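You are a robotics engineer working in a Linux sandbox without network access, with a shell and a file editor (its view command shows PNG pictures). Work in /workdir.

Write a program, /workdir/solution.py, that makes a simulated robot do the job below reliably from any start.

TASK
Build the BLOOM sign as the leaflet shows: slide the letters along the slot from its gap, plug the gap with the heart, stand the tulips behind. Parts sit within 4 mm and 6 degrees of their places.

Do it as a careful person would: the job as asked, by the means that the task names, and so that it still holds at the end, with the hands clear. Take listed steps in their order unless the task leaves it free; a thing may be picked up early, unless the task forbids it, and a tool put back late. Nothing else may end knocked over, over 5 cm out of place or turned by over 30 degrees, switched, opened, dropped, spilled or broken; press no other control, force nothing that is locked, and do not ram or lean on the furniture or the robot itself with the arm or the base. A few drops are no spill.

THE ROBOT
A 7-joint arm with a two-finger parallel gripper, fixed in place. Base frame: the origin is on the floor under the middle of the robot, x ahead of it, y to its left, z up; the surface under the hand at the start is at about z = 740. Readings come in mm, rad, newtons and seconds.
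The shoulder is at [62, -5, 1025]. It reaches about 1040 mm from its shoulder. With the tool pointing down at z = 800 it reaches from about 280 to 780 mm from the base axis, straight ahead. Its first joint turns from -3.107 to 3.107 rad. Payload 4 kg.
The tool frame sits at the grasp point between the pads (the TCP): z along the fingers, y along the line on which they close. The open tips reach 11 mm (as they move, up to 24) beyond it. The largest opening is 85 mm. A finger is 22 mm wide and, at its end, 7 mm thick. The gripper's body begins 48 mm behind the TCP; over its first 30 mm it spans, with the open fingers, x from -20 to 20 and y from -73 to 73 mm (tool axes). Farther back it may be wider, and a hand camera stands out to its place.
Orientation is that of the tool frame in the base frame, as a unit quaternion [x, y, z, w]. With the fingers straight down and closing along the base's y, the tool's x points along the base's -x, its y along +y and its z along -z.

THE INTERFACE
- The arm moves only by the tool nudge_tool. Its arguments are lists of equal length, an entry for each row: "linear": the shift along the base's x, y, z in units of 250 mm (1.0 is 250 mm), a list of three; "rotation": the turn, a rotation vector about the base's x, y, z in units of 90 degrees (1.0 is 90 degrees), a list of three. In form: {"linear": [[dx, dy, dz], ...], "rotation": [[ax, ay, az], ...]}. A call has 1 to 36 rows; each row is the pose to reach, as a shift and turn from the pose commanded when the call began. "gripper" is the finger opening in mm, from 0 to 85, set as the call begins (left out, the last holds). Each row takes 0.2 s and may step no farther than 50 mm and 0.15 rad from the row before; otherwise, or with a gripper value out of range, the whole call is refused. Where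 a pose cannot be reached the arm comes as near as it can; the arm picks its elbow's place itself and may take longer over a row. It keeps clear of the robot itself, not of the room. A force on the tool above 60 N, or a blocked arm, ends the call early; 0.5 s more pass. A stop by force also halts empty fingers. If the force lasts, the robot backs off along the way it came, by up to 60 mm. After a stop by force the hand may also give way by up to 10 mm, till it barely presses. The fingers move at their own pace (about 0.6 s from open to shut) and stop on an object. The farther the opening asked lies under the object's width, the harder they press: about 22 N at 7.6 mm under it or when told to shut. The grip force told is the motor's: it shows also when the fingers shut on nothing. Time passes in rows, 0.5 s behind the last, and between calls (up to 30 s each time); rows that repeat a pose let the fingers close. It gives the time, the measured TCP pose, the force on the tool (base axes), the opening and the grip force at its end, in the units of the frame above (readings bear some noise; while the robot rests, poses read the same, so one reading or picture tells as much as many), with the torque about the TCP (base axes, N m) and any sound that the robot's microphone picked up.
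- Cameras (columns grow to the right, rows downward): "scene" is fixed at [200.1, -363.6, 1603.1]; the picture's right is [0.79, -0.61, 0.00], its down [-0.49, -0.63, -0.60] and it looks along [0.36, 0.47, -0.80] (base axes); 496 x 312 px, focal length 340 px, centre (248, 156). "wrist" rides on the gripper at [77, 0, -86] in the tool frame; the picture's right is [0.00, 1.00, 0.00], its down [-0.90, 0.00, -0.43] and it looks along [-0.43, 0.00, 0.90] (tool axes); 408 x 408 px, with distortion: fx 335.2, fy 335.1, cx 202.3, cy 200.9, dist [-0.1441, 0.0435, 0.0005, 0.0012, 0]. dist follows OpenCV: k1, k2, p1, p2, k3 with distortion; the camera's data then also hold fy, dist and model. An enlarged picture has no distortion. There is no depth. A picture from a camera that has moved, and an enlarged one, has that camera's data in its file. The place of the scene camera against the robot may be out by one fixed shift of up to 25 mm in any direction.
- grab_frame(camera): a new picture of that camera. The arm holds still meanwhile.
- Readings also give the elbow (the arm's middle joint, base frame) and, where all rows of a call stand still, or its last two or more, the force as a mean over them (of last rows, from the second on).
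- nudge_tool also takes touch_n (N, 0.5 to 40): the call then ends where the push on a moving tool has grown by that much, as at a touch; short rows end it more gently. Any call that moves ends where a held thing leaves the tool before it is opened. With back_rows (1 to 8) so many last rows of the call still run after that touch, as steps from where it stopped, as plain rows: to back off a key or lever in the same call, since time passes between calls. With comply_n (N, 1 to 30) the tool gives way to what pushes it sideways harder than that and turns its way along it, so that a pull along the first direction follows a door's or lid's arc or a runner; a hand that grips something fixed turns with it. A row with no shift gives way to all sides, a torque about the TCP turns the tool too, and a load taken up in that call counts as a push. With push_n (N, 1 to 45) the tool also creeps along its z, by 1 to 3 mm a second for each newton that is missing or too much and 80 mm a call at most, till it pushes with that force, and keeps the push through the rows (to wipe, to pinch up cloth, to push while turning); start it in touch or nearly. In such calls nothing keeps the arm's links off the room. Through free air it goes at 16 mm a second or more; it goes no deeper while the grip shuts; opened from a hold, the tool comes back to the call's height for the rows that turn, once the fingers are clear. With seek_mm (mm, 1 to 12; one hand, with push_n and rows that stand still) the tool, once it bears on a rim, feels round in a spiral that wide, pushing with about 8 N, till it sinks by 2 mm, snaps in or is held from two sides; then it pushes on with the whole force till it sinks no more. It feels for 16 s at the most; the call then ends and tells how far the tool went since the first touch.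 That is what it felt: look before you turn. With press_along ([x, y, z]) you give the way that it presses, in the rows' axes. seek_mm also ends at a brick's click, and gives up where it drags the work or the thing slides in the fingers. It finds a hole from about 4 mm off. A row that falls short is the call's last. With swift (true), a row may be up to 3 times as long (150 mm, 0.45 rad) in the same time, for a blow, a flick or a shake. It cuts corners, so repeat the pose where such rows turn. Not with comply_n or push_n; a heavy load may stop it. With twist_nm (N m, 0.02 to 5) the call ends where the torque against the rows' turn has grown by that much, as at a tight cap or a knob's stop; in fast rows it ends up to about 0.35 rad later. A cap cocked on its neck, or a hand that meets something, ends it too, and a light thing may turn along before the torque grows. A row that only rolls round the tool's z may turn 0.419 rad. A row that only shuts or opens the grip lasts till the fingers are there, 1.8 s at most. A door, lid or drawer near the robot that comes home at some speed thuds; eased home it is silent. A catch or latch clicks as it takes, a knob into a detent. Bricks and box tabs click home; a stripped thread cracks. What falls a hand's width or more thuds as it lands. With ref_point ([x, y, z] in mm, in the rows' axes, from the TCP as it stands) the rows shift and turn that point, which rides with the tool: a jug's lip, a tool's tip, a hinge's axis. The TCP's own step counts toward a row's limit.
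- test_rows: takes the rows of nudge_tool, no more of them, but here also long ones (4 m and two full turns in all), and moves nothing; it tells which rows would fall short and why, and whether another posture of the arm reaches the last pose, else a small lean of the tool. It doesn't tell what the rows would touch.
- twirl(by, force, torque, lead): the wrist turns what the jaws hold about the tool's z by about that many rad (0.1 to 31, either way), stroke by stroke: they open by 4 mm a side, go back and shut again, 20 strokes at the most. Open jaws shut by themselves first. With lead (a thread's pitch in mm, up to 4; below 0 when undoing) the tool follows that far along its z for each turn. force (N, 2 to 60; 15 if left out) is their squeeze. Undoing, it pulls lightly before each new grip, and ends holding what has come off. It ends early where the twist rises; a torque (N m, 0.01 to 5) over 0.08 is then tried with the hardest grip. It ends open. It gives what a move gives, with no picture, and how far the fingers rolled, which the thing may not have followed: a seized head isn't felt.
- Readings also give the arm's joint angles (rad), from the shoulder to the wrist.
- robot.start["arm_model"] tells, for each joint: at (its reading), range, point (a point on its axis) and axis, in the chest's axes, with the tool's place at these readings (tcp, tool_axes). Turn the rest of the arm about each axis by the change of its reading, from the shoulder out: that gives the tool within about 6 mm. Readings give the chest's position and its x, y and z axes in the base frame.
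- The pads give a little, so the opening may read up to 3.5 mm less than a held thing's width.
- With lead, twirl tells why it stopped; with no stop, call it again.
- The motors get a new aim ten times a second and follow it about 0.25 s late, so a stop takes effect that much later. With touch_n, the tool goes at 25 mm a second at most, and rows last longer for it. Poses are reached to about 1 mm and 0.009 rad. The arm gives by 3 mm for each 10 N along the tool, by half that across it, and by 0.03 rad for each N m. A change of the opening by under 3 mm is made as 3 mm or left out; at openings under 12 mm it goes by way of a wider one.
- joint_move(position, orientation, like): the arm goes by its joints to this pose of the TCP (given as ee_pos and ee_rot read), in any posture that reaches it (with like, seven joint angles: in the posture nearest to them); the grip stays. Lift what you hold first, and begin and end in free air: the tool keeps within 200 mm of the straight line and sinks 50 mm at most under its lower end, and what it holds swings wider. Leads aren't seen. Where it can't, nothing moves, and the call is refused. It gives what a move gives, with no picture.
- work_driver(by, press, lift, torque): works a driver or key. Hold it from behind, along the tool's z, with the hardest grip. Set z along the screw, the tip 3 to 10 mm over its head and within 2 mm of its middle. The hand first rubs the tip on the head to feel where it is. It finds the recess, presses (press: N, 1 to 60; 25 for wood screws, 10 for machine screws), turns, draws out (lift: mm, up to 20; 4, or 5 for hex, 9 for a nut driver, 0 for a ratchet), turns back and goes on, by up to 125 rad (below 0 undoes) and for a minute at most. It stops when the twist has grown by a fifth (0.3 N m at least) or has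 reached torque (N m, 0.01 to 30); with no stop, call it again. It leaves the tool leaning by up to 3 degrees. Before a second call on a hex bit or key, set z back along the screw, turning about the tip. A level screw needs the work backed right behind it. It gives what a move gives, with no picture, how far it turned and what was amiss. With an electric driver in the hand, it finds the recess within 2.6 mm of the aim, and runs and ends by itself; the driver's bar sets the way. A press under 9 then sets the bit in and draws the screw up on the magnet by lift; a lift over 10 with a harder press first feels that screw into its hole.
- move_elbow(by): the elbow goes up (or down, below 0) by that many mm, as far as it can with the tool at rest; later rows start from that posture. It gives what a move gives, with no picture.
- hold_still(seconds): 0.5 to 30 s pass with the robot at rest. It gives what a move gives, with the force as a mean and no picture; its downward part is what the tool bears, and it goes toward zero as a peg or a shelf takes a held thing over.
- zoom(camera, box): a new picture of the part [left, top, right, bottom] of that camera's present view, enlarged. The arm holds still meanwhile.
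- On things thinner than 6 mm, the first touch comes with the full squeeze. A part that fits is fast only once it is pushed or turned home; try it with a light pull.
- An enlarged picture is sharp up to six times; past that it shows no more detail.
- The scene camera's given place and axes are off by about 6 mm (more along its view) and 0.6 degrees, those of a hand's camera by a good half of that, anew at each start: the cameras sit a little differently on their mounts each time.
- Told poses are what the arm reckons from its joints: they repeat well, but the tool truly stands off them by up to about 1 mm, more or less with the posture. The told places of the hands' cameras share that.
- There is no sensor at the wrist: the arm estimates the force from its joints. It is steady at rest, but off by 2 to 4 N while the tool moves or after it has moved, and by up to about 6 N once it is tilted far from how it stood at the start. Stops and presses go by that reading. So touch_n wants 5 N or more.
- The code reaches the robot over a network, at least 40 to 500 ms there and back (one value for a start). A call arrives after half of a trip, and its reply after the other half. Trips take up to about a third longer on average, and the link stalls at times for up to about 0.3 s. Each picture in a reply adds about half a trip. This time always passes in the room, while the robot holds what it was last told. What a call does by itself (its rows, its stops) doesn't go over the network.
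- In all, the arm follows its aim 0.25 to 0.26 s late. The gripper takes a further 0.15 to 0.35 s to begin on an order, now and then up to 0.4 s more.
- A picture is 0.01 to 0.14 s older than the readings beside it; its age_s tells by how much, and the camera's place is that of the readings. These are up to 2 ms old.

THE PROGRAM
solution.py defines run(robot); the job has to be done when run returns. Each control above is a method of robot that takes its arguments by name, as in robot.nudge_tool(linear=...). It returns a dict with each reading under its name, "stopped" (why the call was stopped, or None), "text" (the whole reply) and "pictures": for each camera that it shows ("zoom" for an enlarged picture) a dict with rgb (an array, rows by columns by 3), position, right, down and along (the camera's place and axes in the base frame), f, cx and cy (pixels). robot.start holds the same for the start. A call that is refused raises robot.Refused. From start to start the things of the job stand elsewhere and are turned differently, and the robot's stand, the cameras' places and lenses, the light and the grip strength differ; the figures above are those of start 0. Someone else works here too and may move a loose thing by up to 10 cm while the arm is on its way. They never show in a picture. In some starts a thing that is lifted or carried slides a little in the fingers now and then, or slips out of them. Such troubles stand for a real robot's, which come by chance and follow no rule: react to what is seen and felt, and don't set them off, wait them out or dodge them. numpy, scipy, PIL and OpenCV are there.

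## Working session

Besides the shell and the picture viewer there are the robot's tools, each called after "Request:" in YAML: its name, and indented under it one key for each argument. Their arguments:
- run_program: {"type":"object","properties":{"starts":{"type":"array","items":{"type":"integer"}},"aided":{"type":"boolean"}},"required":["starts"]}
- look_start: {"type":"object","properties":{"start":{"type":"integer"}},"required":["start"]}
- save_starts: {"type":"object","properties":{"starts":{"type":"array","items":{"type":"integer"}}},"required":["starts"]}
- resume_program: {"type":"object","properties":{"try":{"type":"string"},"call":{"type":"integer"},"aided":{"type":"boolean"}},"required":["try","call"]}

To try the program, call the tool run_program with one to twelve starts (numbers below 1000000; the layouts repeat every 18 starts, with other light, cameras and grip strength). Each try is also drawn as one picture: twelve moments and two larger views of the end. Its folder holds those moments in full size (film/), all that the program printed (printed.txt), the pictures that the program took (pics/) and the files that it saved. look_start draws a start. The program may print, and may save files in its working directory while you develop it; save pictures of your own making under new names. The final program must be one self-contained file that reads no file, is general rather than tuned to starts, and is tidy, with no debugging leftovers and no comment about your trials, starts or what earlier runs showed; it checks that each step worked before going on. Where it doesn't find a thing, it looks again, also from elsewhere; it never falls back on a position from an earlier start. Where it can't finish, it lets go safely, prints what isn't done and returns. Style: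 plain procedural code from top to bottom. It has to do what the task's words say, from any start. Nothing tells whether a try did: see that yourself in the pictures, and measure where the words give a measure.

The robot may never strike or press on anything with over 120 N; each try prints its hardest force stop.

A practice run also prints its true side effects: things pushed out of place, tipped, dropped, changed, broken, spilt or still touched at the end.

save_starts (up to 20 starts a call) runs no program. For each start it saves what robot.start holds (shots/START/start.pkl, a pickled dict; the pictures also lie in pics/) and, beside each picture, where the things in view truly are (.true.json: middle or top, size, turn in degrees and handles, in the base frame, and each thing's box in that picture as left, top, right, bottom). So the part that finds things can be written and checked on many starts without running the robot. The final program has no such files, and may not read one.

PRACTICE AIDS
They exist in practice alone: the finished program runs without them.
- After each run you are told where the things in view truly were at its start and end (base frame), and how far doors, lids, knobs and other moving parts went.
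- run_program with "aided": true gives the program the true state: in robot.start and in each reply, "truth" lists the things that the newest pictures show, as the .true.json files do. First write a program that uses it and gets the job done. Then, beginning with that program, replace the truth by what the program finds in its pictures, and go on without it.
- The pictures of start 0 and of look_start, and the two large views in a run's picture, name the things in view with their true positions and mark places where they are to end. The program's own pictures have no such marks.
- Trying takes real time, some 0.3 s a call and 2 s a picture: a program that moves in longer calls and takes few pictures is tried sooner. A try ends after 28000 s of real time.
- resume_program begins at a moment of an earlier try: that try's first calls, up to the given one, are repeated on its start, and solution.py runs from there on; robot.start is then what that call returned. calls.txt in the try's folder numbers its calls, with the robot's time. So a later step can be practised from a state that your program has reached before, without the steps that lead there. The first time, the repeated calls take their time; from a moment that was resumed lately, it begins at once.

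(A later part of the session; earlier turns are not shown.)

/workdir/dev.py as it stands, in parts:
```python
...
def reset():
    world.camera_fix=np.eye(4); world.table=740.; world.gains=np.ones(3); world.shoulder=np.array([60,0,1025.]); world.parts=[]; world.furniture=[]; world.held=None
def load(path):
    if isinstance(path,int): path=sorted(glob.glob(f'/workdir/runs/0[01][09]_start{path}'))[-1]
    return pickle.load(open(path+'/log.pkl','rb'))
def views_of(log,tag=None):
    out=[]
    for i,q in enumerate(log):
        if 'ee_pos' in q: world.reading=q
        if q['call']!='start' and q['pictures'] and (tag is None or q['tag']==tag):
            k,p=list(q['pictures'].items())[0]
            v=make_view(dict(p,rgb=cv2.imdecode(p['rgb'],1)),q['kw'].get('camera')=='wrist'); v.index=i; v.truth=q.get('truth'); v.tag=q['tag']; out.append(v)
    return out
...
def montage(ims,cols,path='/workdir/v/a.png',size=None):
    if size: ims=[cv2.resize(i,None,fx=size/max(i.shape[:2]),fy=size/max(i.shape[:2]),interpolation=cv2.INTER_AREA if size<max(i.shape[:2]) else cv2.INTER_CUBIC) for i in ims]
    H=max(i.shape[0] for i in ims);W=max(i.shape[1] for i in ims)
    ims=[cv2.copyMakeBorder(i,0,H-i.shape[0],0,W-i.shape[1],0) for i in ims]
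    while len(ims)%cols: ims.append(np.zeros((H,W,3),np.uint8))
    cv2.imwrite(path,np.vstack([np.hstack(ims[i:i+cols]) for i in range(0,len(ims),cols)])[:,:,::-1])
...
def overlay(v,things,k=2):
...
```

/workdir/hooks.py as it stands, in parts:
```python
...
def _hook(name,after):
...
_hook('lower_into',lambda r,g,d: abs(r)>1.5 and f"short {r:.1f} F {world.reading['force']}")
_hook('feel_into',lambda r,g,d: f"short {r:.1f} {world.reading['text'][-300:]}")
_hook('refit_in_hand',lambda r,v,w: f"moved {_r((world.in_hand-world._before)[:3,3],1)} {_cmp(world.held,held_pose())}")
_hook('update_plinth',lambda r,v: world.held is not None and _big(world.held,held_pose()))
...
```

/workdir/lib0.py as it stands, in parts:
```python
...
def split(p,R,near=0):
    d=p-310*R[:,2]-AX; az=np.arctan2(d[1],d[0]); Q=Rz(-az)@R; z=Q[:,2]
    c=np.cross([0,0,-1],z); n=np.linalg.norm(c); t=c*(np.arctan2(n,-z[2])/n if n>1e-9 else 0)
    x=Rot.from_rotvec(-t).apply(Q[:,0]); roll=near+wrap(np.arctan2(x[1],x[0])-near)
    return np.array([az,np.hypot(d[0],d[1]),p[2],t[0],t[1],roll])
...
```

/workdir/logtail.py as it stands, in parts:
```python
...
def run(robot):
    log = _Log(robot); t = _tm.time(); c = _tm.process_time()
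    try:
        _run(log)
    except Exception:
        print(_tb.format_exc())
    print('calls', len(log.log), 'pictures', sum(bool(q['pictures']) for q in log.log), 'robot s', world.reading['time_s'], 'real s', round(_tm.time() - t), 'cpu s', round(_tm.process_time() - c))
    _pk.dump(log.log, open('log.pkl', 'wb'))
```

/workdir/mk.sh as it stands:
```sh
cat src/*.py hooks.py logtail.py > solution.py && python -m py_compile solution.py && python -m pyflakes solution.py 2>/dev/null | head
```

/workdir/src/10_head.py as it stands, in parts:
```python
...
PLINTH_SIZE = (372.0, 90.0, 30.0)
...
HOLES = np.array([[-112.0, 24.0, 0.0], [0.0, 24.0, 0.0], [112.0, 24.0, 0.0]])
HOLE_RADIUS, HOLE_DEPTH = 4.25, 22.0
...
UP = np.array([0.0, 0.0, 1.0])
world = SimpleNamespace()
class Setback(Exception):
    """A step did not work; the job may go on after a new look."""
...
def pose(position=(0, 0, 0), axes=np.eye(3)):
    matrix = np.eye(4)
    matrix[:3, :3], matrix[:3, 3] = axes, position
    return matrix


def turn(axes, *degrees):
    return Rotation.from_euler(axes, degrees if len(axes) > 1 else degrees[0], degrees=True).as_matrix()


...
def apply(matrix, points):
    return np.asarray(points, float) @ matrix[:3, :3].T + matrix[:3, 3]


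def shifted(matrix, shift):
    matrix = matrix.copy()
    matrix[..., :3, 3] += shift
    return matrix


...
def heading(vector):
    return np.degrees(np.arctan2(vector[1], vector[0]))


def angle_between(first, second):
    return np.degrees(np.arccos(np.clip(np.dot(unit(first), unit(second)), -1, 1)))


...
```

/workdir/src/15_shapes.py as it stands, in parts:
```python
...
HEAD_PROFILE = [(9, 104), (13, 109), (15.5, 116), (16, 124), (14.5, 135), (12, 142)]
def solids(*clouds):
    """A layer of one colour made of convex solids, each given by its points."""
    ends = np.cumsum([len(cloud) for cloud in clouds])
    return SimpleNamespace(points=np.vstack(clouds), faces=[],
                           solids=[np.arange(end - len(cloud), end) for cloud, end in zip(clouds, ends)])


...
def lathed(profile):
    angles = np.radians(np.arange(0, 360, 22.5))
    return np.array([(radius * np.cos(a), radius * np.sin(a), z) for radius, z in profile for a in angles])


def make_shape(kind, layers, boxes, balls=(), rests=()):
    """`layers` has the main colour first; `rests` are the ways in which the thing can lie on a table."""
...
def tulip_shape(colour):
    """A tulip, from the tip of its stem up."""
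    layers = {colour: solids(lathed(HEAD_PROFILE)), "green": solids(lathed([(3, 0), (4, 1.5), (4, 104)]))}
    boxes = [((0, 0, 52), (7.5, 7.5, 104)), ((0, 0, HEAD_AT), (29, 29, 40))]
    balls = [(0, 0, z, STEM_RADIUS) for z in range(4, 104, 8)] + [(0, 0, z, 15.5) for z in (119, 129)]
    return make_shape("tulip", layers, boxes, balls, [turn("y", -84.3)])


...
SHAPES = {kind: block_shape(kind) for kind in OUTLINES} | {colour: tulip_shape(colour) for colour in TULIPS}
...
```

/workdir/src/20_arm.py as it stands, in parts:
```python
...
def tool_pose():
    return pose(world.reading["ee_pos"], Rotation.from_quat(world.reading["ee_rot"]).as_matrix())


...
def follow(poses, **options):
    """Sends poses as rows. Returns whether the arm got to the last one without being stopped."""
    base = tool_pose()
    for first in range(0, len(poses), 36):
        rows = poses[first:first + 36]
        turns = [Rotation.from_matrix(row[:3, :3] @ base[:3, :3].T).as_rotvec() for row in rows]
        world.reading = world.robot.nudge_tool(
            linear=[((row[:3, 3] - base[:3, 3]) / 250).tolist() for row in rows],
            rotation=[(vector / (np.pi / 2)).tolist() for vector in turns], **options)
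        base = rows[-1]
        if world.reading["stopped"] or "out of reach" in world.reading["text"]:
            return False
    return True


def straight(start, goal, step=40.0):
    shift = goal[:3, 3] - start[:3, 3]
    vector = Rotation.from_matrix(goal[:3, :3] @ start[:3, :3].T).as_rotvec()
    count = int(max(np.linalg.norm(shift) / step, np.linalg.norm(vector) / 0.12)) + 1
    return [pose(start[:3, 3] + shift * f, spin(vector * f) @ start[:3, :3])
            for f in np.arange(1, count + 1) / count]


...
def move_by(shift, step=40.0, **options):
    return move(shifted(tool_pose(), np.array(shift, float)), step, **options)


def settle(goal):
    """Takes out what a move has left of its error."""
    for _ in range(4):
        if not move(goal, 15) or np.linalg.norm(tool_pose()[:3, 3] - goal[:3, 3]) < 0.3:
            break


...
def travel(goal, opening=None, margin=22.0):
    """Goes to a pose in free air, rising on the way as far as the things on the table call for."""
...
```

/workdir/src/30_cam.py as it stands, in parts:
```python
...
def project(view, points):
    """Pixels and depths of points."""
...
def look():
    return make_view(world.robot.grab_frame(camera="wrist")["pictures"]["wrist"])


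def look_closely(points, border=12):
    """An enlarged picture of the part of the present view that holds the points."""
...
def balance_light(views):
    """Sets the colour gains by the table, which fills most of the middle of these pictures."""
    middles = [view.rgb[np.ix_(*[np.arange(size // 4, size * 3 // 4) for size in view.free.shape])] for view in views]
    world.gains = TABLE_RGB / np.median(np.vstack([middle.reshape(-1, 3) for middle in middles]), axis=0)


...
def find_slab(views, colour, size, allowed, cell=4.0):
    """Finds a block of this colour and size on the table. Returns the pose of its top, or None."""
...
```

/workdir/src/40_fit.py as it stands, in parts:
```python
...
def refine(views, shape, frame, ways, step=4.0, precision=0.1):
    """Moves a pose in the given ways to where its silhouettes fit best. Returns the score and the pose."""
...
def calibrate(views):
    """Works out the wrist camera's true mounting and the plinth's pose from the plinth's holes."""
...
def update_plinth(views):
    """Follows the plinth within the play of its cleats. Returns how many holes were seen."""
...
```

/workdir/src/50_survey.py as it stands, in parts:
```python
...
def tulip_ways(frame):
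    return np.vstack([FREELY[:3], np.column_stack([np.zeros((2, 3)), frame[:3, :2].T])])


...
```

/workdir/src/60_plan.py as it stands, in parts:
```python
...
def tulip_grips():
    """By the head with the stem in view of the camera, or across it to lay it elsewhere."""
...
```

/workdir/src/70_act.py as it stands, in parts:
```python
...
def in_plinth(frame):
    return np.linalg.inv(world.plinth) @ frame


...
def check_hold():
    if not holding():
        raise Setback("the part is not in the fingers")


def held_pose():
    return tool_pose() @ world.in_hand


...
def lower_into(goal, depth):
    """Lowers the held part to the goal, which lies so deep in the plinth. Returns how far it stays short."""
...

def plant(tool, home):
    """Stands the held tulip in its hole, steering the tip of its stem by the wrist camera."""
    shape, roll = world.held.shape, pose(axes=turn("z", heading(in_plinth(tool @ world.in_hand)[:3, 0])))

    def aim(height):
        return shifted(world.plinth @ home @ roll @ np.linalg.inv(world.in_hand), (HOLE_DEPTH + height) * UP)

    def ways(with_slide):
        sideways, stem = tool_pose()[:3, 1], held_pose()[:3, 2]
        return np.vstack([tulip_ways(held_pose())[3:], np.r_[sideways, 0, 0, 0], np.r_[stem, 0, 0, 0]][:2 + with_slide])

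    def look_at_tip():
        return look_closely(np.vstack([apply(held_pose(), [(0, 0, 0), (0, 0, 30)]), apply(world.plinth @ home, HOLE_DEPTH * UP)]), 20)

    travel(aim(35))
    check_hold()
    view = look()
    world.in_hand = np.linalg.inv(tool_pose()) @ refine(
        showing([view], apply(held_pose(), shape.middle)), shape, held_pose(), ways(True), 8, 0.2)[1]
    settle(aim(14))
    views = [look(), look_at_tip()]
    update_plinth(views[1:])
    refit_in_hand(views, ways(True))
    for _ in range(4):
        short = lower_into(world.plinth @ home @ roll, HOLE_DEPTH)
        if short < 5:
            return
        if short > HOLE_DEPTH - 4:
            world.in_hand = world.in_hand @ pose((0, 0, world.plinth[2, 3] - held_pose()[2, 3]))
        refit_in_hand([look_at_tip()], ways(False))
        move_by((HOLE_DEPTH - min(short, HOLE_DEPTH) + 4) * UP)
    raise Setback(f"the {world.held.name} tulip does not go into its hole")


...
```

Request:
run_program:
  starts: [10,2,4]
  aided: true

```text
start 10: the program ran to its end; ended at 508 s after 250 calls; force stops 0; side effects: bloom purple is still touched; picture: runs/012_start10/film.png
truly, at the start (base frame, mm): sign letter b middle [592.0, -489.0, 782.0], turned 17.0 degrees; sign letter l middle [461.0, -224.0, 782.0], turned 103.0 degrees; sign letter o middle [696.0, 213.0, 781.0], turned -15.0 degrees; sign letter o middle [558.0, 171.0, 781.0], turned 163.0 degrees; sign letter m middle [702.0, -328.0, 782.0], turned -124.0 degrees; heart block middle [379.0, 110.0, 771.0], turned 78.0 degrees; red wooden tulip middle [698.0, -172.0, 818.0], turned -92.0 degrees; yellow wooden tulip middle [703.0, -32.0, 818.0], turned -92.0 degrees; purple wooden tulip middle [701.0,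 -102.0, 818.0], turned -92.0 degrees
truly, at the end (base frame, mm): sign letter b middle [573.0, 85.0, 794.0], turned -90.0 degrees; sign letter l middle [573.0, 29.0, 794.0], turned -90.0 degrees; sign letter o middle [573.0, -27.0, 793.0], turned 90.0 degrees; sign letter o middle [573.0, -82.0, 793.0], turned -90.0 degrees; sign letter m middle [573.0, -138.0, 794.0], turned -90.0 degrees; heart block middle [572.0, -198.0, 783.0], turned -90.0 degrees; red wooden tulip middle [698.0, -172.0, 818.0], turned -92.0 degrees; yellow wooden tulip middle [703.0, -32.0, 818.0], turned -92.0 degrees; purple wooden tulip middle [608.0, -131.0, 904.0], turned -67.0 degrees; slotted sign plinth middle [590.0, -59.0, 755.0], turned -90.0 degrees; drying block middle [699.0, -101.0, 755.0], turned -92.0 degrees
.2]
[232] refit_in_hand moved [-0.7, -0.8, 0.3] err[2.1, 2.2, 0.4] tilt 0.4/3
[238] lower_into short 22.1 F [-0.7, -1.1, 1.2]
[239] refit_in_hand moved [-0.7, -0.8, 0.3] err[2.8, 2.2, 0.4] tilt 0.3/3
[245] lower_into short 21.9 F [-0.4, -0.9, 0.2]
[246] refit_in_hand moved [-0.7, -0.8, 0.3] err[2.9, 2.9, 0.4] tilt 0.7/4
Looking again: the purple tulip does not go into its hole
Traceback (most recent call last):
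  File "solution.py", line 1417, in run
    next_step()
    ~~~~~~~~~^^
  File "solution.py", line 1380, in next_step
    work_on(*options[0])
    ~~~~~~~^^^^^^^^^^^^^
  File "solution.py", line 1338, in work_on
    plant(step.put, home)
    ~~~~~^^^^^^^^^^^^^^^^
  File "solution.py", line 1283, in plant
    raise Setback(f"the {world.held.name} tulip does not go into its hole")
<run_path>.Setback: the purple tulip does not go into its hole

During handling of the above exception, another exception occurred:

Traceback (most recent call last):
  File "solution.py", line 1492, in run
    _run(log)
    ~~~~^^^^^
  File "solution.py", line 1421, in run
    free_the_hand()
    ~~~~~~~~~~~~~^^
  File "solution.py", line 1391, in free_the_hand
    set_down(tools[effort(tools, world.grip, boxes).argmin()])
    ~~~~~~~~^^^^^^^^^^^^^^^^^^^^^^^^^^^^^^^^^^^^^^^^^^^^^^^^^^
  File "solution.py", line 1443, in g
    try: r=f(*a,**k)
           ~^^^^^^^^
  File "solution.py", line 1193, in set_down
    travel(shifted(tool, 30 * UP))
    ~~~~~~^^^^^^^^^^^^^^^^^^^^^^^^
  File "solution.py", line 414, in travel
    if not follow(best[1], **options) or np.linalg.norm(tool_pose()[:3, 3] - goal[:3, 3]) > 8:
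           ~~~~~~^^^^^^^^^^^^^^^^^^^^
  File "solution.py", line 320, in follow
    world.reading = world.robot.nudge_tool(
                    ~~~~~~~~~~~~~~~~~~~~~~^
  File "solution.py", line 1481, in call
    r = f(**kw); s._keep(name, kw, r)
Refused: row 16 steps farther than a row can; nothing moved

calls 250 pictures 58 robot s 507.8 real s 911 cpu s 55

start 2: the program ran to its end; ended at 478 s after 247 calls; force stops 0; side effects: bloom purple is still touched; picture: runs/012_start2/film.png
truly, at the start (base frame, mm): sign letter b middle [748.0, -298.0, 782.0], turned -50.0 degrees; sign letter l middle [533.0, -237.0, 782.0], turned 26.0 degrees; sign letter o middle [655.0, 344.0, 781.0], turned 118.0 degrees; sign letter o middle [463.0, 360.0, 781.0], turned -101.0 degrees; sign letter m middle [691.0, -205.0, 782.0], turned 105.0 degrees; heart block middle [605.0, 440.0, 771.0], turned -26.0 degrees; red wooden tulip middle [690.0, -94.0, 751.0], turned 48.0 degrees; yellow wooden tulip middle [712.0, 109.0, 818.0], turned -90.0 degrees; purple wooden tulip middle [712.0, 39.0, 818.0], turned -90.0 degrees
truly, at the end (base frame, mm): sign letter b middle [571.0, 185.0, 794.0], turned -90.0 degrees; sign letter l middle [571.0, 129.0, 794.0], turned -90.0 degrees; sign letter o middle [571.0, 18.0, 793.0], turned -90.0 degrees; sign letter o middle [571.0, 73.0, 793.0], turned 90.0 degrees; sign letter m middle [570.0, -38.0, 794.0], turned -90.0 degrees; heart block middle [570.0, -98.0, 783.0], turned 90.0 degrees; red wooden tulip middle [690.0, -94.0, 751.0], turned 48.0 degrees; yellow wooden tulip middle [712.0, 109.0, 818.0], turned -90.0 degrees; purple wooden tulip middle [519.0, -30.0, 956.0], turned -143.0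 degrees; slotted sign plinth middle [589.0, 41.0, 755.0], turned -90.0 degrees; drying block middle [710.0, 40.0, 755.0], turned -90.0 degrees
0.4]
[229] refit_in_hand moved [-0.7, -0.7, 0.3] err[-0.2, 1.2, 0.2] tilt 0.6/2
[235] lower_into short 22.0 F [1.7, 0.3, 0.7]
[236] refit_in_hand moved [-0.8, -0.7, 0.3] err[-0.6, 1.0, 0.2] tilt 0.3/3
[242] lower_into short 21.9 F [-0.2, 0.3, 0.4]
[243] refit_in_hand moved [-0.8, -0.7, 0.3] err[0.1, 2.0, 0.2] tilt 0.1/4
Looking again: the purple tulip does not go into its hole
Traceback (most recent call last):
  File "solution.py", line 1417, in run
    next_step()
    ~~~~~~~~~^^
  File "solution.py", line 1380, in next_step
    work_on(*options[0])
    ~~~~~~~^^^^^^^^^^^^^
  File "solution.py", line 1338, in work_on
    plant(step.put, home)
    ~~~~~^^^^^^^^^^^^^^^^
  File "solution.py", line 1283, in plant
    raise Setback(f"the {world.held.name} tulip does not go into its hole")
<run_path>.Setback: the purple tulip does not go into its hole

During handling of the above exception, another exception occurred:

Traceback (most recent call last):
  File "solution.py", line 1492, in run
    _run(log)
    ~~~~^^^^^
  File "solution.py", line 1421, in run
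    free_the_hand()
    ~~~~~~~~~~~~~^^
  File "solution.py", line 1391, in free_the_hand
    set_down(tools[effort(tools, world.grip, boxes).argmin()])
    ~~~~~~~~^^^^^^^^^^^^^^^^^^^^^^^^^^^^^^^^^^^^^^^^^^^^^^^^^^
  File "solution.py", line 1443, in g
    try: r=f(*a,**k)
           ~^^^^^^^^
  File "solution.py", line 1193, in set_down
    travel(shifted(tool, 30 * UP))
    ~~~~~~^^^^^^^^^^^^^^^^^^^^^^^^
  File "solution.py", line 414, in travel
    if not follow(best[1], **options) or np.linalg.norm(tool_pose()[:3, 3] - goal[:3, 3]) > 8:
           ~~~~~~^^^^^^^^^^^^^^^^^^^^
  File "solution.py", line 320, in follow
    world.reading = world.robot.nudge_tool(
                    ~~~~~~~~~~~~~~~~~~~~~~^
  File "solution.py", line 1481, in call
    r = f(**kw); s._keep(name, kw, r)
Refused: row 28 steps farther than a row can; nothing moved

calls 247 pictures 58 robot s 478.3 real s 885 cpu s 57

start 4: the program ran to its end; ended at 509 s after 246 calls; force stops 0; side effects: bloom purple is still touched; picture: runs/012_start4/film.png
truly, at the start (base frame, mm): sign letter b middle [678.0, -301.0, 782.0], turned 10.0 degrees; sign letter l middle [435.0, -84.0, 782.0], turned -8.0 degrees; sign letter o middle [619.0, 490.0, 781.0], turned 133.0 degrees; sign letter o middle [644.0, 410.0, 781.0], turned -123.0 degrees; sign letter m middle [735.0, -163.0, 782.0], turned -92.0 degrees; heart block middle [521.0, 621.0, 771.0], turned 65.0 degrees; red wooden tulip middle [702.0, -31.0, 751.0], turned 137.0 degrees; yellow wooden tulip middle [705.0, 245.0, 818.0], turned -97.0 degrees; purple wooden tulip middle [697.0, 175.0, 818.0], turned -97.0 degrees; slotted sign plinth middle [590.0, 140.0, 755.0], turned -90.0 degrees; drying block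 middle [695.0, 176.0, 755.0], turned -97.0 degrees
truly, at the end (base frame, mm): sign letter b middle [572.0, 285.0, 794.0], turned -90.0 degrees; sign letter l middle [573.0, 229.0, 794.0], turned -90.0 degrees; sign letter o middle [573.0, 117.0, 793.0], turned -90.0 degrees; sign letter o middle [573.0, 173.0, 793.0], turned -90.0 degrees; sign letter m middle [573.0, 62.0, 794.0], turned -90.0 degrees; heart block middle [573.0, 1.0, 783.0], turned 90.0 degrees; red wooden tulip middle [702.0, -31.0, 751.0], turned 137.0 degrees; yellow wooden tulip middle [705.0, 244.0, 818.0], turned -97.0 degrees; purple wooden tulip middle [532.0, 52.0, 958.0], turned -124.0 degrees; slotted sign plinth middle [591.0, 141.0, 755.0], turned -90.0 degrees; drying block middle [695.0, 176.0, 755.0], turned -97.0 degrees
[230] refit_in_hand moved [-0.7, -0.8, 0.3] err[1.9, 2.7, -0.4] tilt 0.2/2
[235] lower_into short 22.0 F [-0.2, -1.0, -0.1]
[236] refit_in_hand moved [-0.7, -0.8, 0.3] err[2.5, 2.6, -0.4] tilt 0.4/2
[241] lower_into short 22.1 F [-0.1, -0.7, 0.4]
[242] refit_in_hand moved [-0.7, -0.8, 0.3] err[2.5, 3.7, -0.4] tilt 0.2/3
Looking again: the purple tulip does not go into its hole
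Traceback (most recent call last):
  File "solution.py", line 1417, in run
    next_step()
    ~~~~~~~~~^^
  File "solution.py", line 1380, in next_step
    work_on(*options[0])
    ~~~~~~~^^^^^^^^^^^^^
  File "solution.py", line 1338, in work_on
    plant(step.put, home)
    ~~~~~^^^^^^^^^^^^^^^^
  File "solution.py", line 1283, in plant
    raise Setback(f"the {world.held.name} tulip does not go into its hole")
<run_path>.Setback: the purple tulip does not go into its hole

During handling of the above exception, another exception occurred:

Traceback (most recent call last):
  File "solution.py", line 1492, in run
    _run(log)
    ~~~~^^^^^
  File "solution.py", line 1421, in run
    free_the_hand()
    ~~~~~~~~~~~~~^^
  File "solution.py", line 1391, in free_the_hand
    set_down(tools[effort(tools, world.grip, boxes).argmin()])
    ~~~~~~~~^^^^^^^^^^^^^^^^^^^^^^^^^^^^^^^^^^^^^^^^^^^^^^^^^^
  File "solution.py", line 1443, in g
    try: r=f(*a,**k)
           ~^^^^^^^^
  File "solution.py", line 1193, in set_down
    travel(shifted(tool, 30 * UP))
    ~~~~~~^^^^^^^^^^^^^^^^^^^^^^^^
  File "solution.py", line 414, in travel
    if not follow(best[1], **options) or np.linalg.norm(tool_pose()[:3, 3] - goal[:3, 3]) > 8:
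           ~~~~~~^^^^^^^^^^^^^^^^^^^^
  File "solution.py", line 320, in follow
    world.reading = world.robot.nudge_tool(
                    ~~~~~~~~~~~~~~~~~~~~~~^
  File "solution.py", line 1481, in call
    r = f(**kw); s._keep(name, kw, r)
Refused: row 24 steps farther than a row can; nothing moved

calls 246 pictures 58 robot s 508.9 real s 902 cpu s 63
```

```bash
cd /workdir; cat >> dev.py <<'E'
def replay(path):
    """loads a whole run, calibrates, returns log"""
    log=load(path); reset(); world.reading=log[0]
    V=views_of(log); sv=[v for v in V if v.tag=='survey_pictures'][:11]
    balance_light(sv); world.plinth=find_slab(sv,'orange',PLINTH_SIZE,in_work_area)
    first=min(v.index for v in V if v.tag=='inspect')
    cl=[v for v in V if v.index<first and v.on_wrist]
    for _ in range(2): calibrate(cl)
    return log
E
cat > t15.py <<'E'
from dev import *
log=replay(sys.argv[1]); a,b=int(sys.argv[2]),int(sys.argv[3])
V=[v for v in views_of(log) if a<=v.index<=b]
print([(v.index,v.tag) for v in V])
montage([v.rgb for v in V],4,size=408)
E
grep -n "" runs/012_start10/printed.txt | head -24 | cut -c1-200; python t15.py runs/012_start10 205 235
```

```text
1:[34] take_stock B L O O M heart red yellow purple
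2:[47] take_hold B w 14.1 s 50 tilt 12
3:[76] take_hold L w 13.6 s 50 tilt 12
4:[104] take_hold O w 14.1 s 50 tilt 0
5:[131] take_hold O w 13.6 s 50 tilt 0
6:[159] take_hold M w 13.6 s 50 tilt 5
7:[187] take_hold heart w 14.1 s 42 tilt 0
8:[195] lower_into short 16.7 F [1.3, -0.7, -0.1]
9:   [196] feel_into stopped in row 1: it sank and bears again, or is held from two sides; the commanded pose i [573.9, -199.9, 802.4] [-1.2, 0.1, 0.6]
10:[196] feel_into short 0.3 e tool's z of: [2.618, -5.061]
11:the tool went since the first touch: [0.0, -0.4, -16.1]
12:chest position: [-0.0, -0.0, 1024.8]
13:chest axes: [[1.0, 0.0, 0.0], [0.0, 1.0, 0.0], [0.0, 0.0, 1.0]]
14:stopped in row 1: it sank and bears again, or is held from two sides; the commanded pose is now the measured one
15:[212] take_hold purple w 31.2 s 124 tilt 23
16:[219] refit_in_hand moved [-1.1, 0.5, 0.8] err[1.1, 0.7, 1.1] tilt 0.7/2
17:[224] lower_into short 22.9 F [-0.7, 0.4, 0.1]
18:[225] refit_in_hand moved [-0.7, -0.8, 0.3] err[1.7, 1.5, 0.4] tilt 0.4/3
19:[231] lower_into short 21.9 F [-0.3, 0.1, -0.2]
20:[232] refit_in_hand moved [-0.7, -0.8, 0.3] err[2.1, 2.2, 0.4] tilt 0.4/3
21:[238] lower_into short 22.1 F [-0.7, -1.1, 1.2]
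22:[239] refit_in_hand moved [-0.7, -0.8, 0.3] err[2.8, 2.2, 0.4] tilt 0.3/3
23:[245] lower_into short 21.9 F [-0.4, -0.9, 0.2]
24:[246] refit_in_hand moved [-0.7, -0.8, 0.3] err[2.9, 2.9, 0.4] tilt 0.7/4
[(205, 'take_hold'), (216, ''), (218, ''), (219, ''), (225, ''), (232, '')]
```

View /workdir/v/a.png

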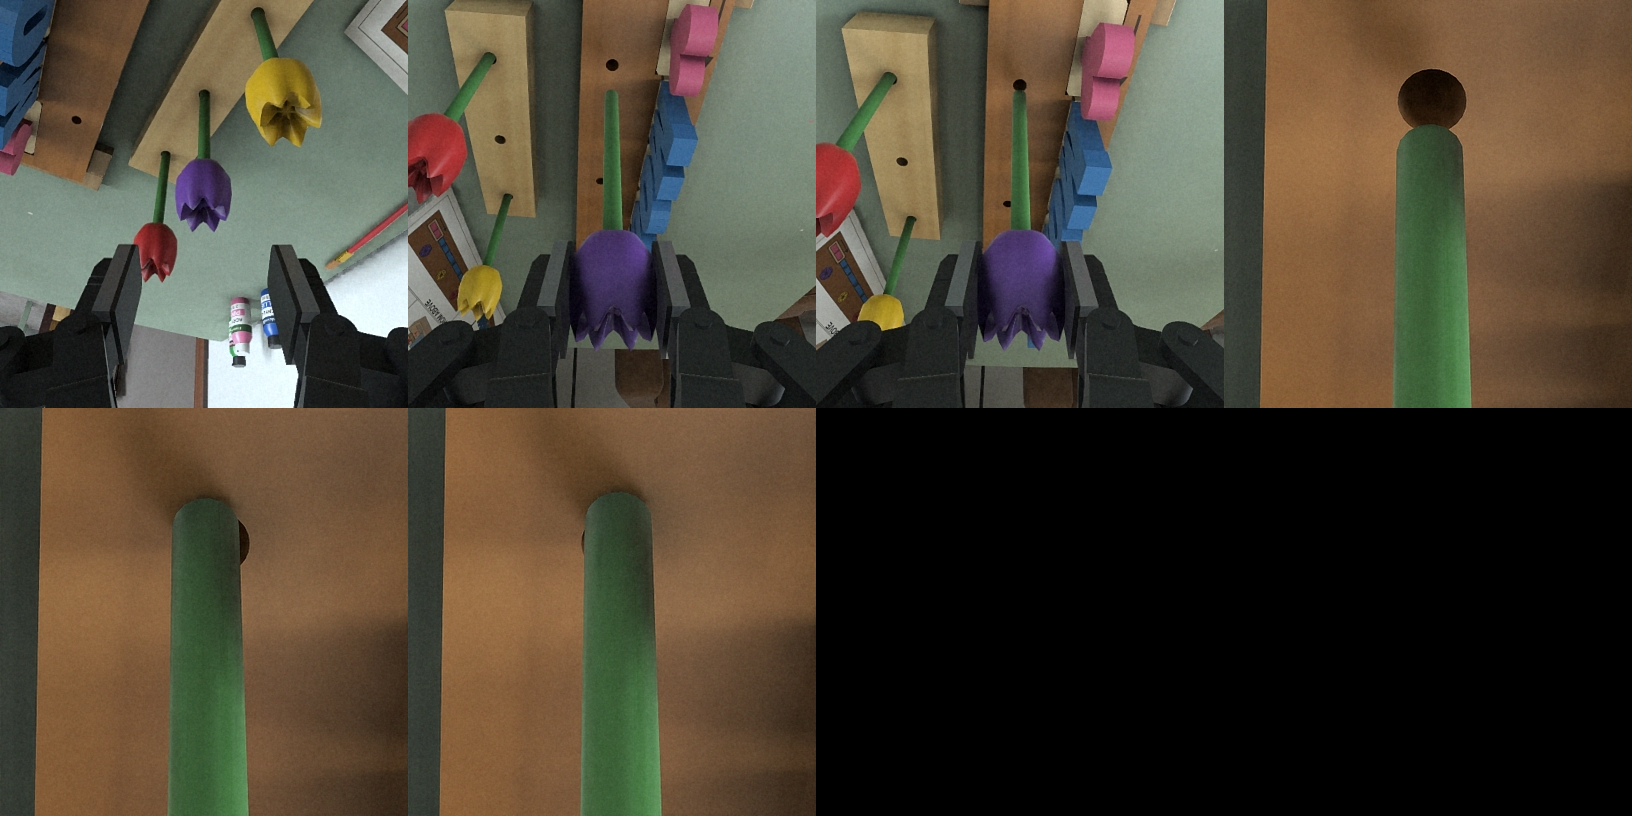

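```bash
cd /workdir; cat > t16.py <<'E'
from dev import *
for path in sys.argv[1:]:
    log=replay(path); V=views_of(log)
    last=max(v.index for v in V if v.tag=='take_hold'); W=[v for v in V if v.index>last]
    shape=SHAPES['purple']
    # nominal in-hand
    g=[g for g in tulip_grips() if g.final and abs(angle_between(g.tool[:3,2],-UP)-24)<1][0]
    inh=np.linalg.inv(g.tool)
    def ways(tool,fr,slide): return np.vstack([tulip_ways(fr)[3:], np.r_[fr[:3,2],0,0,0],np.r_[tool[:3,1],0,0,0]][:2+slide])
    for v in W: v.range=200
    v=W[0]; fr=refine([v],shape,v.tool@inh,ways(v.tool,v.tool@inh,2),8,0.2)[1]; inh=np.linalg.inv(v.tool)@fr; print('wide',inh[:3,3],'head',apply(inh,[0,0,124]))
    v=W[1]; fr=refine(W[1:3],shape,v.tool@inh,ways(v.tool,v.tool@inh,2),1.5,0.05)[1]; inh=np.linalg.inv(v.tool)@fr; print('both',inh[:3,3],'head',apply(inh,[0,0,124]), 'tilt',angle_between(fr[:3,2],UP),[t['tilt'] for t in v.truth if 'purple' in t['name']])
    ims=[overlay(w,[(shape,w.tool@inh)],1) for w in W[1:5]]
    p0=world.plinth.copy(); print(update_plinth(W[2:3]), (np.linalg.inv(p0)@world.plinth)[:3,3])
    for v in W[3:]:
        fr=v.tool@inh; pred=in_plinth(fr)[:3,3]-HOLES[2]
        fr=fr@pose((0,0,world.plinth[2,3]-fr[2,3])); fr=refine([v],shape,fr,ways(v.tool,fr,0),1.5,0.05)[1]
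        print(' predicted tip',pred,' refit',in_plinth(fr)[:3,3]-HOLES[2])
montage(ims,4)
E
python t16.py runs/012_start2 runs/012_start4 runs/012_start10
```

```text
wide [ 48.46   2.45 123.46] head [0.28 2.14 9.2 ]
both [ 48.35   1.54 124.19] head [0.53 1.94 9.79] tilt 1.2147834495770506 [2]
1 [-1.07 -1.09  0.  ]
 predicted tip [-3.01 -1.16 -0.44]  refit [-2.82 -1.29 -1.44]
 predicted tip [-1.61 -2.29 -0.36]  refit [ -6.06  -2.87 -12.68]
 predicted tip [-1.19 -2.05 -0.41]  refit [-1.62 -1.67 -0.89]
 predicted tip [ 0.08 -3.09 -0.51]  refit [-0.33 -2.38  0.25]
wide [ 48.99  -1.29 124.16] head [ 0.62 -1.18  9.98]
both [ 49.92  -1.48 123.83] head [ 0.64 -0.54 10.04] tilt 0.3808069015568287 [1]
1 [-0.67  0.99  0.  ]
 predicted tip [-0.96  0.83 -0.6 ]  refit [ -8.73   0.54 -17.32]
 predicted tip [ 0.47  0.09 -0.63]  refit [1.76 0.65 0.09]
 predicted tip [ 1.07 -1.09 -0.63]  refit [ 0.66 -0.45 -1.02]
 predicted tip [ 2.2  -1.76 -0.54]  refit [ 3.6  -0.9  -0.42]
wide [ 46.02  -1.24 123.35] head [-0.12 -0.57  8.26]
both [ 46.26  -0.9  123.67] head [ 0.02 -0.29  8.62] tilt 0.40603499389433695 [2]
1 [-0.48 -0.05  0.  ]
 predicted tip [0.49 0.76 0.74]  refit [-20.3   -1.02 -39.41]
 predicted tip [ 1.57 -0.51  0.63]  refit [-18.22  -1.64 -36.45]
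 predicted tip [ 2.52 -0.62  0.73]  refit [-13.95  -2.6  -30.82]
 predicted tip [ 2.15 -1.05  0.63]  refit [-0.89 -1.3  -3.03]
```

View /workdir/v/a.png

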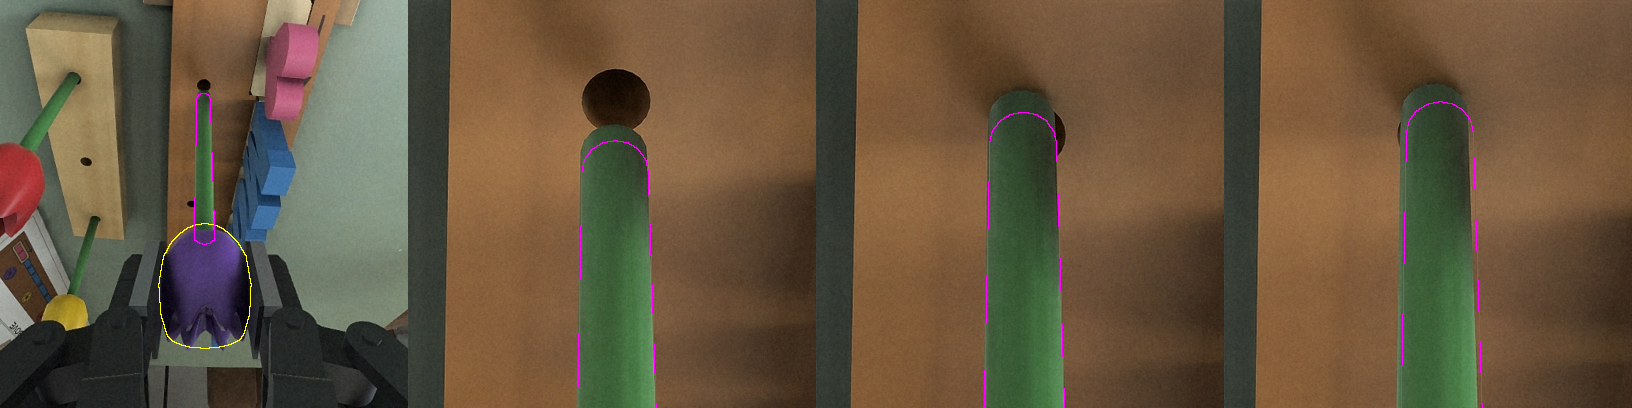

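```bash
cd /workdir; cat > t17.py <<'E'
from dev import *
ims=[];ms=[]
for path in sys.argv[1:]:
    log=replay(path); V=views_of(log)
    last=max(v.index for v in V if v.tag=='take_hold'); W=[v for v in V if v.index>last]
    for v in W[2:4]:
        b=v.rgb*world.gains
        r=np.log((b[...,1]+3)/(b[...,0]+3))
        c=np.s_[40:200,124:284]
        ims.append(np.clip(v.rgb[c]*1.8,0,255).astype('u1')); ms.append(cv2.applyColorMap(np.clip((r[c]+0.6)/1.2*255,0,255).astype('u1'),cv2.COLORMAP_JET)[:,:,::-1])
        print(v.focal, np.percentile(r[c],[5,25,50,75,85,95]))
montage(ims+ms,6,size=280)
E
python t17.py runs/012_start2 runs/012_start4 runs/012_start10
```

```text
[1624.6 1624.6] [-0.68 -0.34 -0.31 -0.28 -0.26  0.25]
[1633.3 1633.3] [-0.38 -0.32 -0.27 -0.22  0.1   0.22]
[1633.3 1633.3] [-0.56 -0.32 -0.31 -0.27  0.17  0.29]
[1640.4 1640.4] [-0.37 -0.32 -0.28  0.01  0.18  0.28]
[1638.6 1638.6] [-0.49 -0.29 -0.26 -0.23  0.21  0.37]
[1647.5 1647.5] [-0.31 -0.27 -0.24  0.12  0.29  0.38]
```

View /workdir/v/a.png

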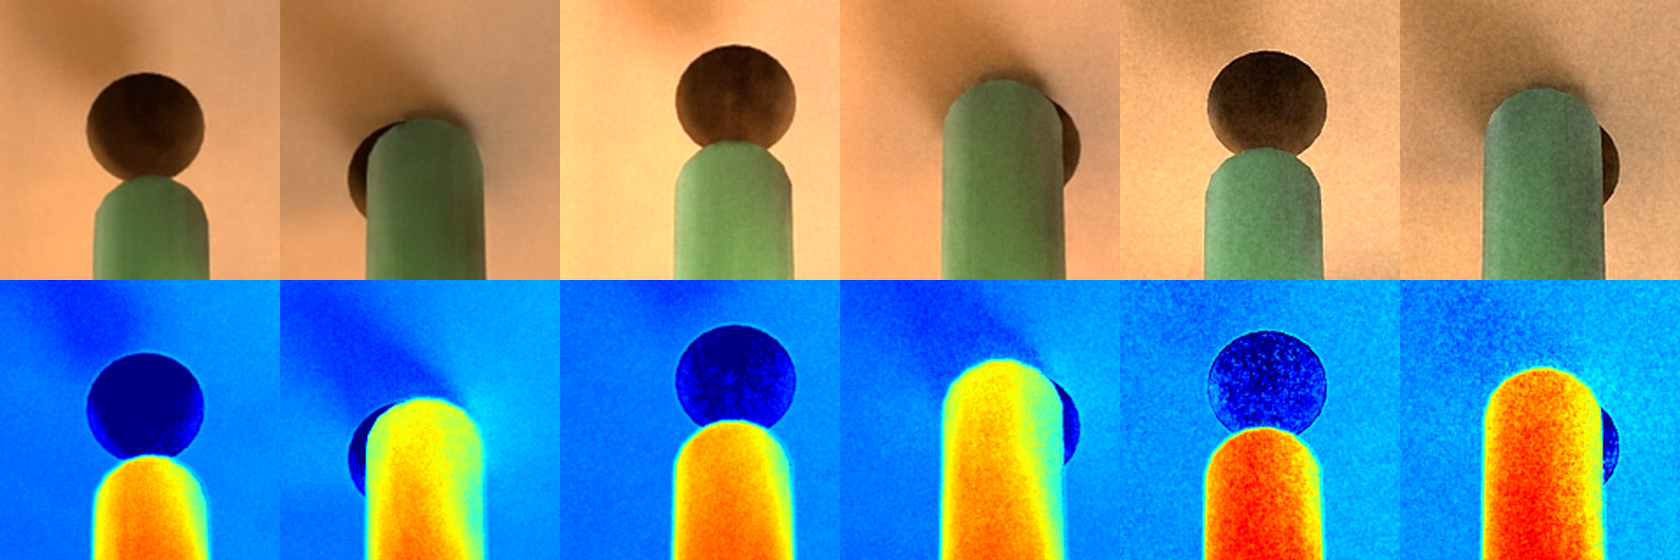

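```bash
cd /workdir; cat > t18.py <<'E'
from dev import *
D=[]
for path in sys.argv[1:]:
    log=replay(path); V=views_of(log)
    last=max(v.index for v in V if v.tag=='take_hold'); W=[v for v in V if v.index>last]
    g=[g for g in tulip_grips() if g.final and abs(angle_between(g.tool[:3,2],-UP)-24)<1][0]; inh=np.linalg.inv(g.tool)
    shape=SHAPES['purple']
    for v in W: v.range=200
    v=W[0]; fr=v.tool@inh; fr=refine([v],shape,fr,np.vstack([tulip_ways(fr)[3:], np.r_[fr[:3,2],0,0,0],np.r_[v.tool[:3,1],0,0,0]]),8,0.2)[1]; inh=np.linalg.inv(v.tool)@fr
    for v in W[2:5]:
        fr=v.tool@inh; px,v.range=project(v,fr[:3,3]); v.free=cv2.circle(np.zeros_like(v.free),px.astype(int),int(10*v.focal[0]/v.range),1,-1)
        b=v.rgb*world.gains; v.masks={'green':(b[...,1]>0.9*b[...,0]).astype('f4')}
        D.append((v,fr,world.gains))
for R,r0,h in [(4,3,1.5),(4,4,1),(4,3.5,0.5),(4,3,3),(4,3,5),(4,2.5,4),(4,2,4),(4,3.3,3),(3.9,3,3),(3.8,3,3),(3.8,3.8,1),(4.1,3,3),(4,2.5,6),(4,3,8)]:
    sh=make_shape('tulip',{'purple':solids(lathed(HEAD_PROFILE)),'green':solids(lathed([(r0,0),(R,h),(R,104)]))},[])
    S=[];P=[]
    for v,fr,gn in D:
        world.gains=gn
        s,f=refine([v],sh,fr,tulip_ways(fr)[3:],1.0,0.02); S.append(s); P.append((np.linalg.inv(v.tool)@f)[0,3])
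    print(R,r0,h,round(np.mean(S),2),np.round(P,1))
E
python t18.py runs/012_start2 runs/012_start4 runs/012_start10
```

```text
4 3 1.5 118.9 [51.8 52.6 52.7 51.9 52.3 52.7 48.3 49.  48.6]
4 4 1 119.26 [51.  51.8 52.  51.2 51.5 51.9 47.5 48.2 47.7]
4 3.5 0.5 119.17 [51.2 52.1 52.2 51.4 51.7 52.2 47.7 48.5 48. ]
4 3 3 118.07 [52.1 52.9 53.  52.3 52.6 53.  48.6 49.3 48.9]
4 3 5 117.01 [52.1 52.9 53.1 52.2 52.7 53.  48.6 49.3 48.9]
4 2.5 4 117.51 [52.6 53.5 53.7 52.8 53.1 53.4 49.2 49.8 49.4]
4 2 4 118.01 [52.9 53.8 54.  53.2 53.5 53.9 49.5 50.3 49.8]
4 3.3 3 118.35 [51.8 52.6 52.8 52.  52.2 52.7 48.3 49.  48.5]
3.9 3 3 118.72 [52.1 53.  53.  52.3 52.6 53.  48.6 49.4 48.9]
3.8 3 3 118.0 [52.1 53.  53.1 52.4 52.7 53.  48.6 49.4 48.9]
3.8 3.8 1 118.8 [51.2 52.1 52.2 51.4 51.7 52.1 47.7 48.4 48. ]
4.1 3 3 116.57 [52.1 52.9 53.  52.2 52.5 52.9 48.6 49.3 48.8]
4 2.5 6 115.65 [52.6 53.5 53.7 52.9 53.2 53.7 49.2 50.  49.4]
4 3 8 115.45 [52.1 53.  53.  52.4 52.6 53.  48.7 49.3 48.9]
```

```bash
cd /workdir; cat > ed.py <<'E'
import re
def sub(path,a,b,n=1):
    s=open(path).read(); assert s.count(a)>=1,(path,a); open(path,'w').write(s.replace(a,b) if n==0 else s.replace(a,b,n))
def func(path,name,new):
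    """replace a top-level function"""
    s=open(path).read(); m=re.search(r'^def %s\(.*?(?=^\S|\Z)'%name,s,re.S|re.M); assert m,(path,name)
    s=s[:m.start()]+(new.strip('\n')+'\n\n\n' if new else '')+s[m.end():]
    open(path,'w').write(s)
E
python - <<'E'
from ed import *
sub('src/15_shapes.py','lathed([(3, 0), (4, 1.5), (4, 104)])','lathed([(3.5, 0), (4, 0.5), (4, 104)])')
func('src/70_act.py','refit_in_hand','''
def refit_in_hand(view, ways, step):
    part = world.held
    world.in_hand = np.linalg.inv(tool_pose()) @ refine([view], part.shape, held_pose(), ways, step, 0.05)[1]


def sight_tip(view):
    """Measures where the held tulip's tip is, in an enlarged picture that has the plinth's wood behind it."""
    pixel, view.range = project(view, held_pose()[:3, 3])
    view.free = cv2.circle(0 * view.free, pixel.astype(int), int(10 * view.focal[0] / view.range), 1, -1)
    red, green, _ = cv2.split(view.rgb * world.gains)
    view.masks = {"green": (green > 0.9 * red).astype(np.float32)}
    refit_in_hand(view, tulip_ways(held_pose())[3:], 1.5)
''')
func('src/70_act.py','plant','''
def plant(tool, home):
    """Stands the held tulip in its hole, steering the tip of its stem by the wrist camera."""
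    home = home @ pose(axes=turn("z", heading(in_plinth(tool @ world.in_hand)[:3, 0])))

    def over_hole(height):
        return shifted(world.plinth @ home @ np.linalg.inv(world.in_hand), (HOLE_DEPTH + height) * UP)

    def look_at_tip():
        return look_closely(np.array([held_pose()[:3, 3], apply(world.plinth @ home, HOLE_DEPTH * UP)]), 25)

    travel(over_hole(40))
    check_hold()
    shifts = np.column_stack([[tool_pose()[:3, 1], held_pose()[:3, 2]], np.zeros((2, 3))])
    view = look()
    view.range = np.linalg.norm(apply(held_pose(), world.held.shape.middle) - view.eye)
    refit_in_hand(view, np.vstack([tulip_ways(held_pose())[3:], shifts]), 8)
    settle(over_hole(20))
    view = look_at_tip()
    update_plinth([view])
    sight_tip(view)
    for _ in range(4):
        short = lower_into(world.plinth @ home, HOLE_DEPTH)
        if short < 5:
            return
        if short > HOLE_DEPTH - 4:
            world.in_hand = world.in_hand @ pose((0, 0, world.plinth[2, 3] - held_pose()[2, 3]))
        move_by((world.plinth[2, 3] + 3 - held_pose()[2, 3]) * UP)
        sight_tip(look_at_tip())
    raise Setback(f"the {world.held.name} tulip does not go into its hole")
''')
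sub('src/20_arm.py','''    base = tool_pose()
    for first''','''    base = tool_pose()
    poses = [row for start, goal in zip([base] + poses, poses) for row in straight(start, goal, 49.0, 0.147)]
    for first''')
sub('src/20_arm.py','def straight(start, goal, step=40.0):','def straight(start, goal, step, angle=0.12):')
sub('src/20_arm.py','np.linalg.norm(vector) / 0.12))','np.linalg.norm(vector) / angle))')
sub('hooks.py',"""_hook('refit_in_hand',lambda r,v,w:""","""_hook('refit_in_hand',lambda r,v,w,s:""")
sub('logtail.py','print(_tb.format_exc())','print(_tb.format_exc()[-700:])')
sub('hooks.py',""" {world.reading['text'][-300:]}""","")
E
sh mk.sh; sed -n 205,225p runs/012_start10/calls.txt | cut -c1-150
```

```text
205 449.4 s grab_frame
206 450.6 s nudge_tool
207 453.9 s nudge_tool
208 454.8 s nudge_tool
209 455.7 s nudge_tool
210 456.6 s nudge_tool
211 457.5 s nudge_tool
212 459.3 s nudge_tool
213 461.4 s nudge_tool
214 469.4 s nudge_tool
215 470.9 s nudge_tool
216 471.1 s grab_frame
217 472.3 s nudge_tool
218 472.5 s grab_frame
219 472.8 s zoom
220 473.9 s nudge_tool
221 474.8 s nudge_tool
222 475.7 s nudge_tool
223 476.6 s nudge_tool
224 477.8 s nudge_tool
225 478.1 s zoom
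```

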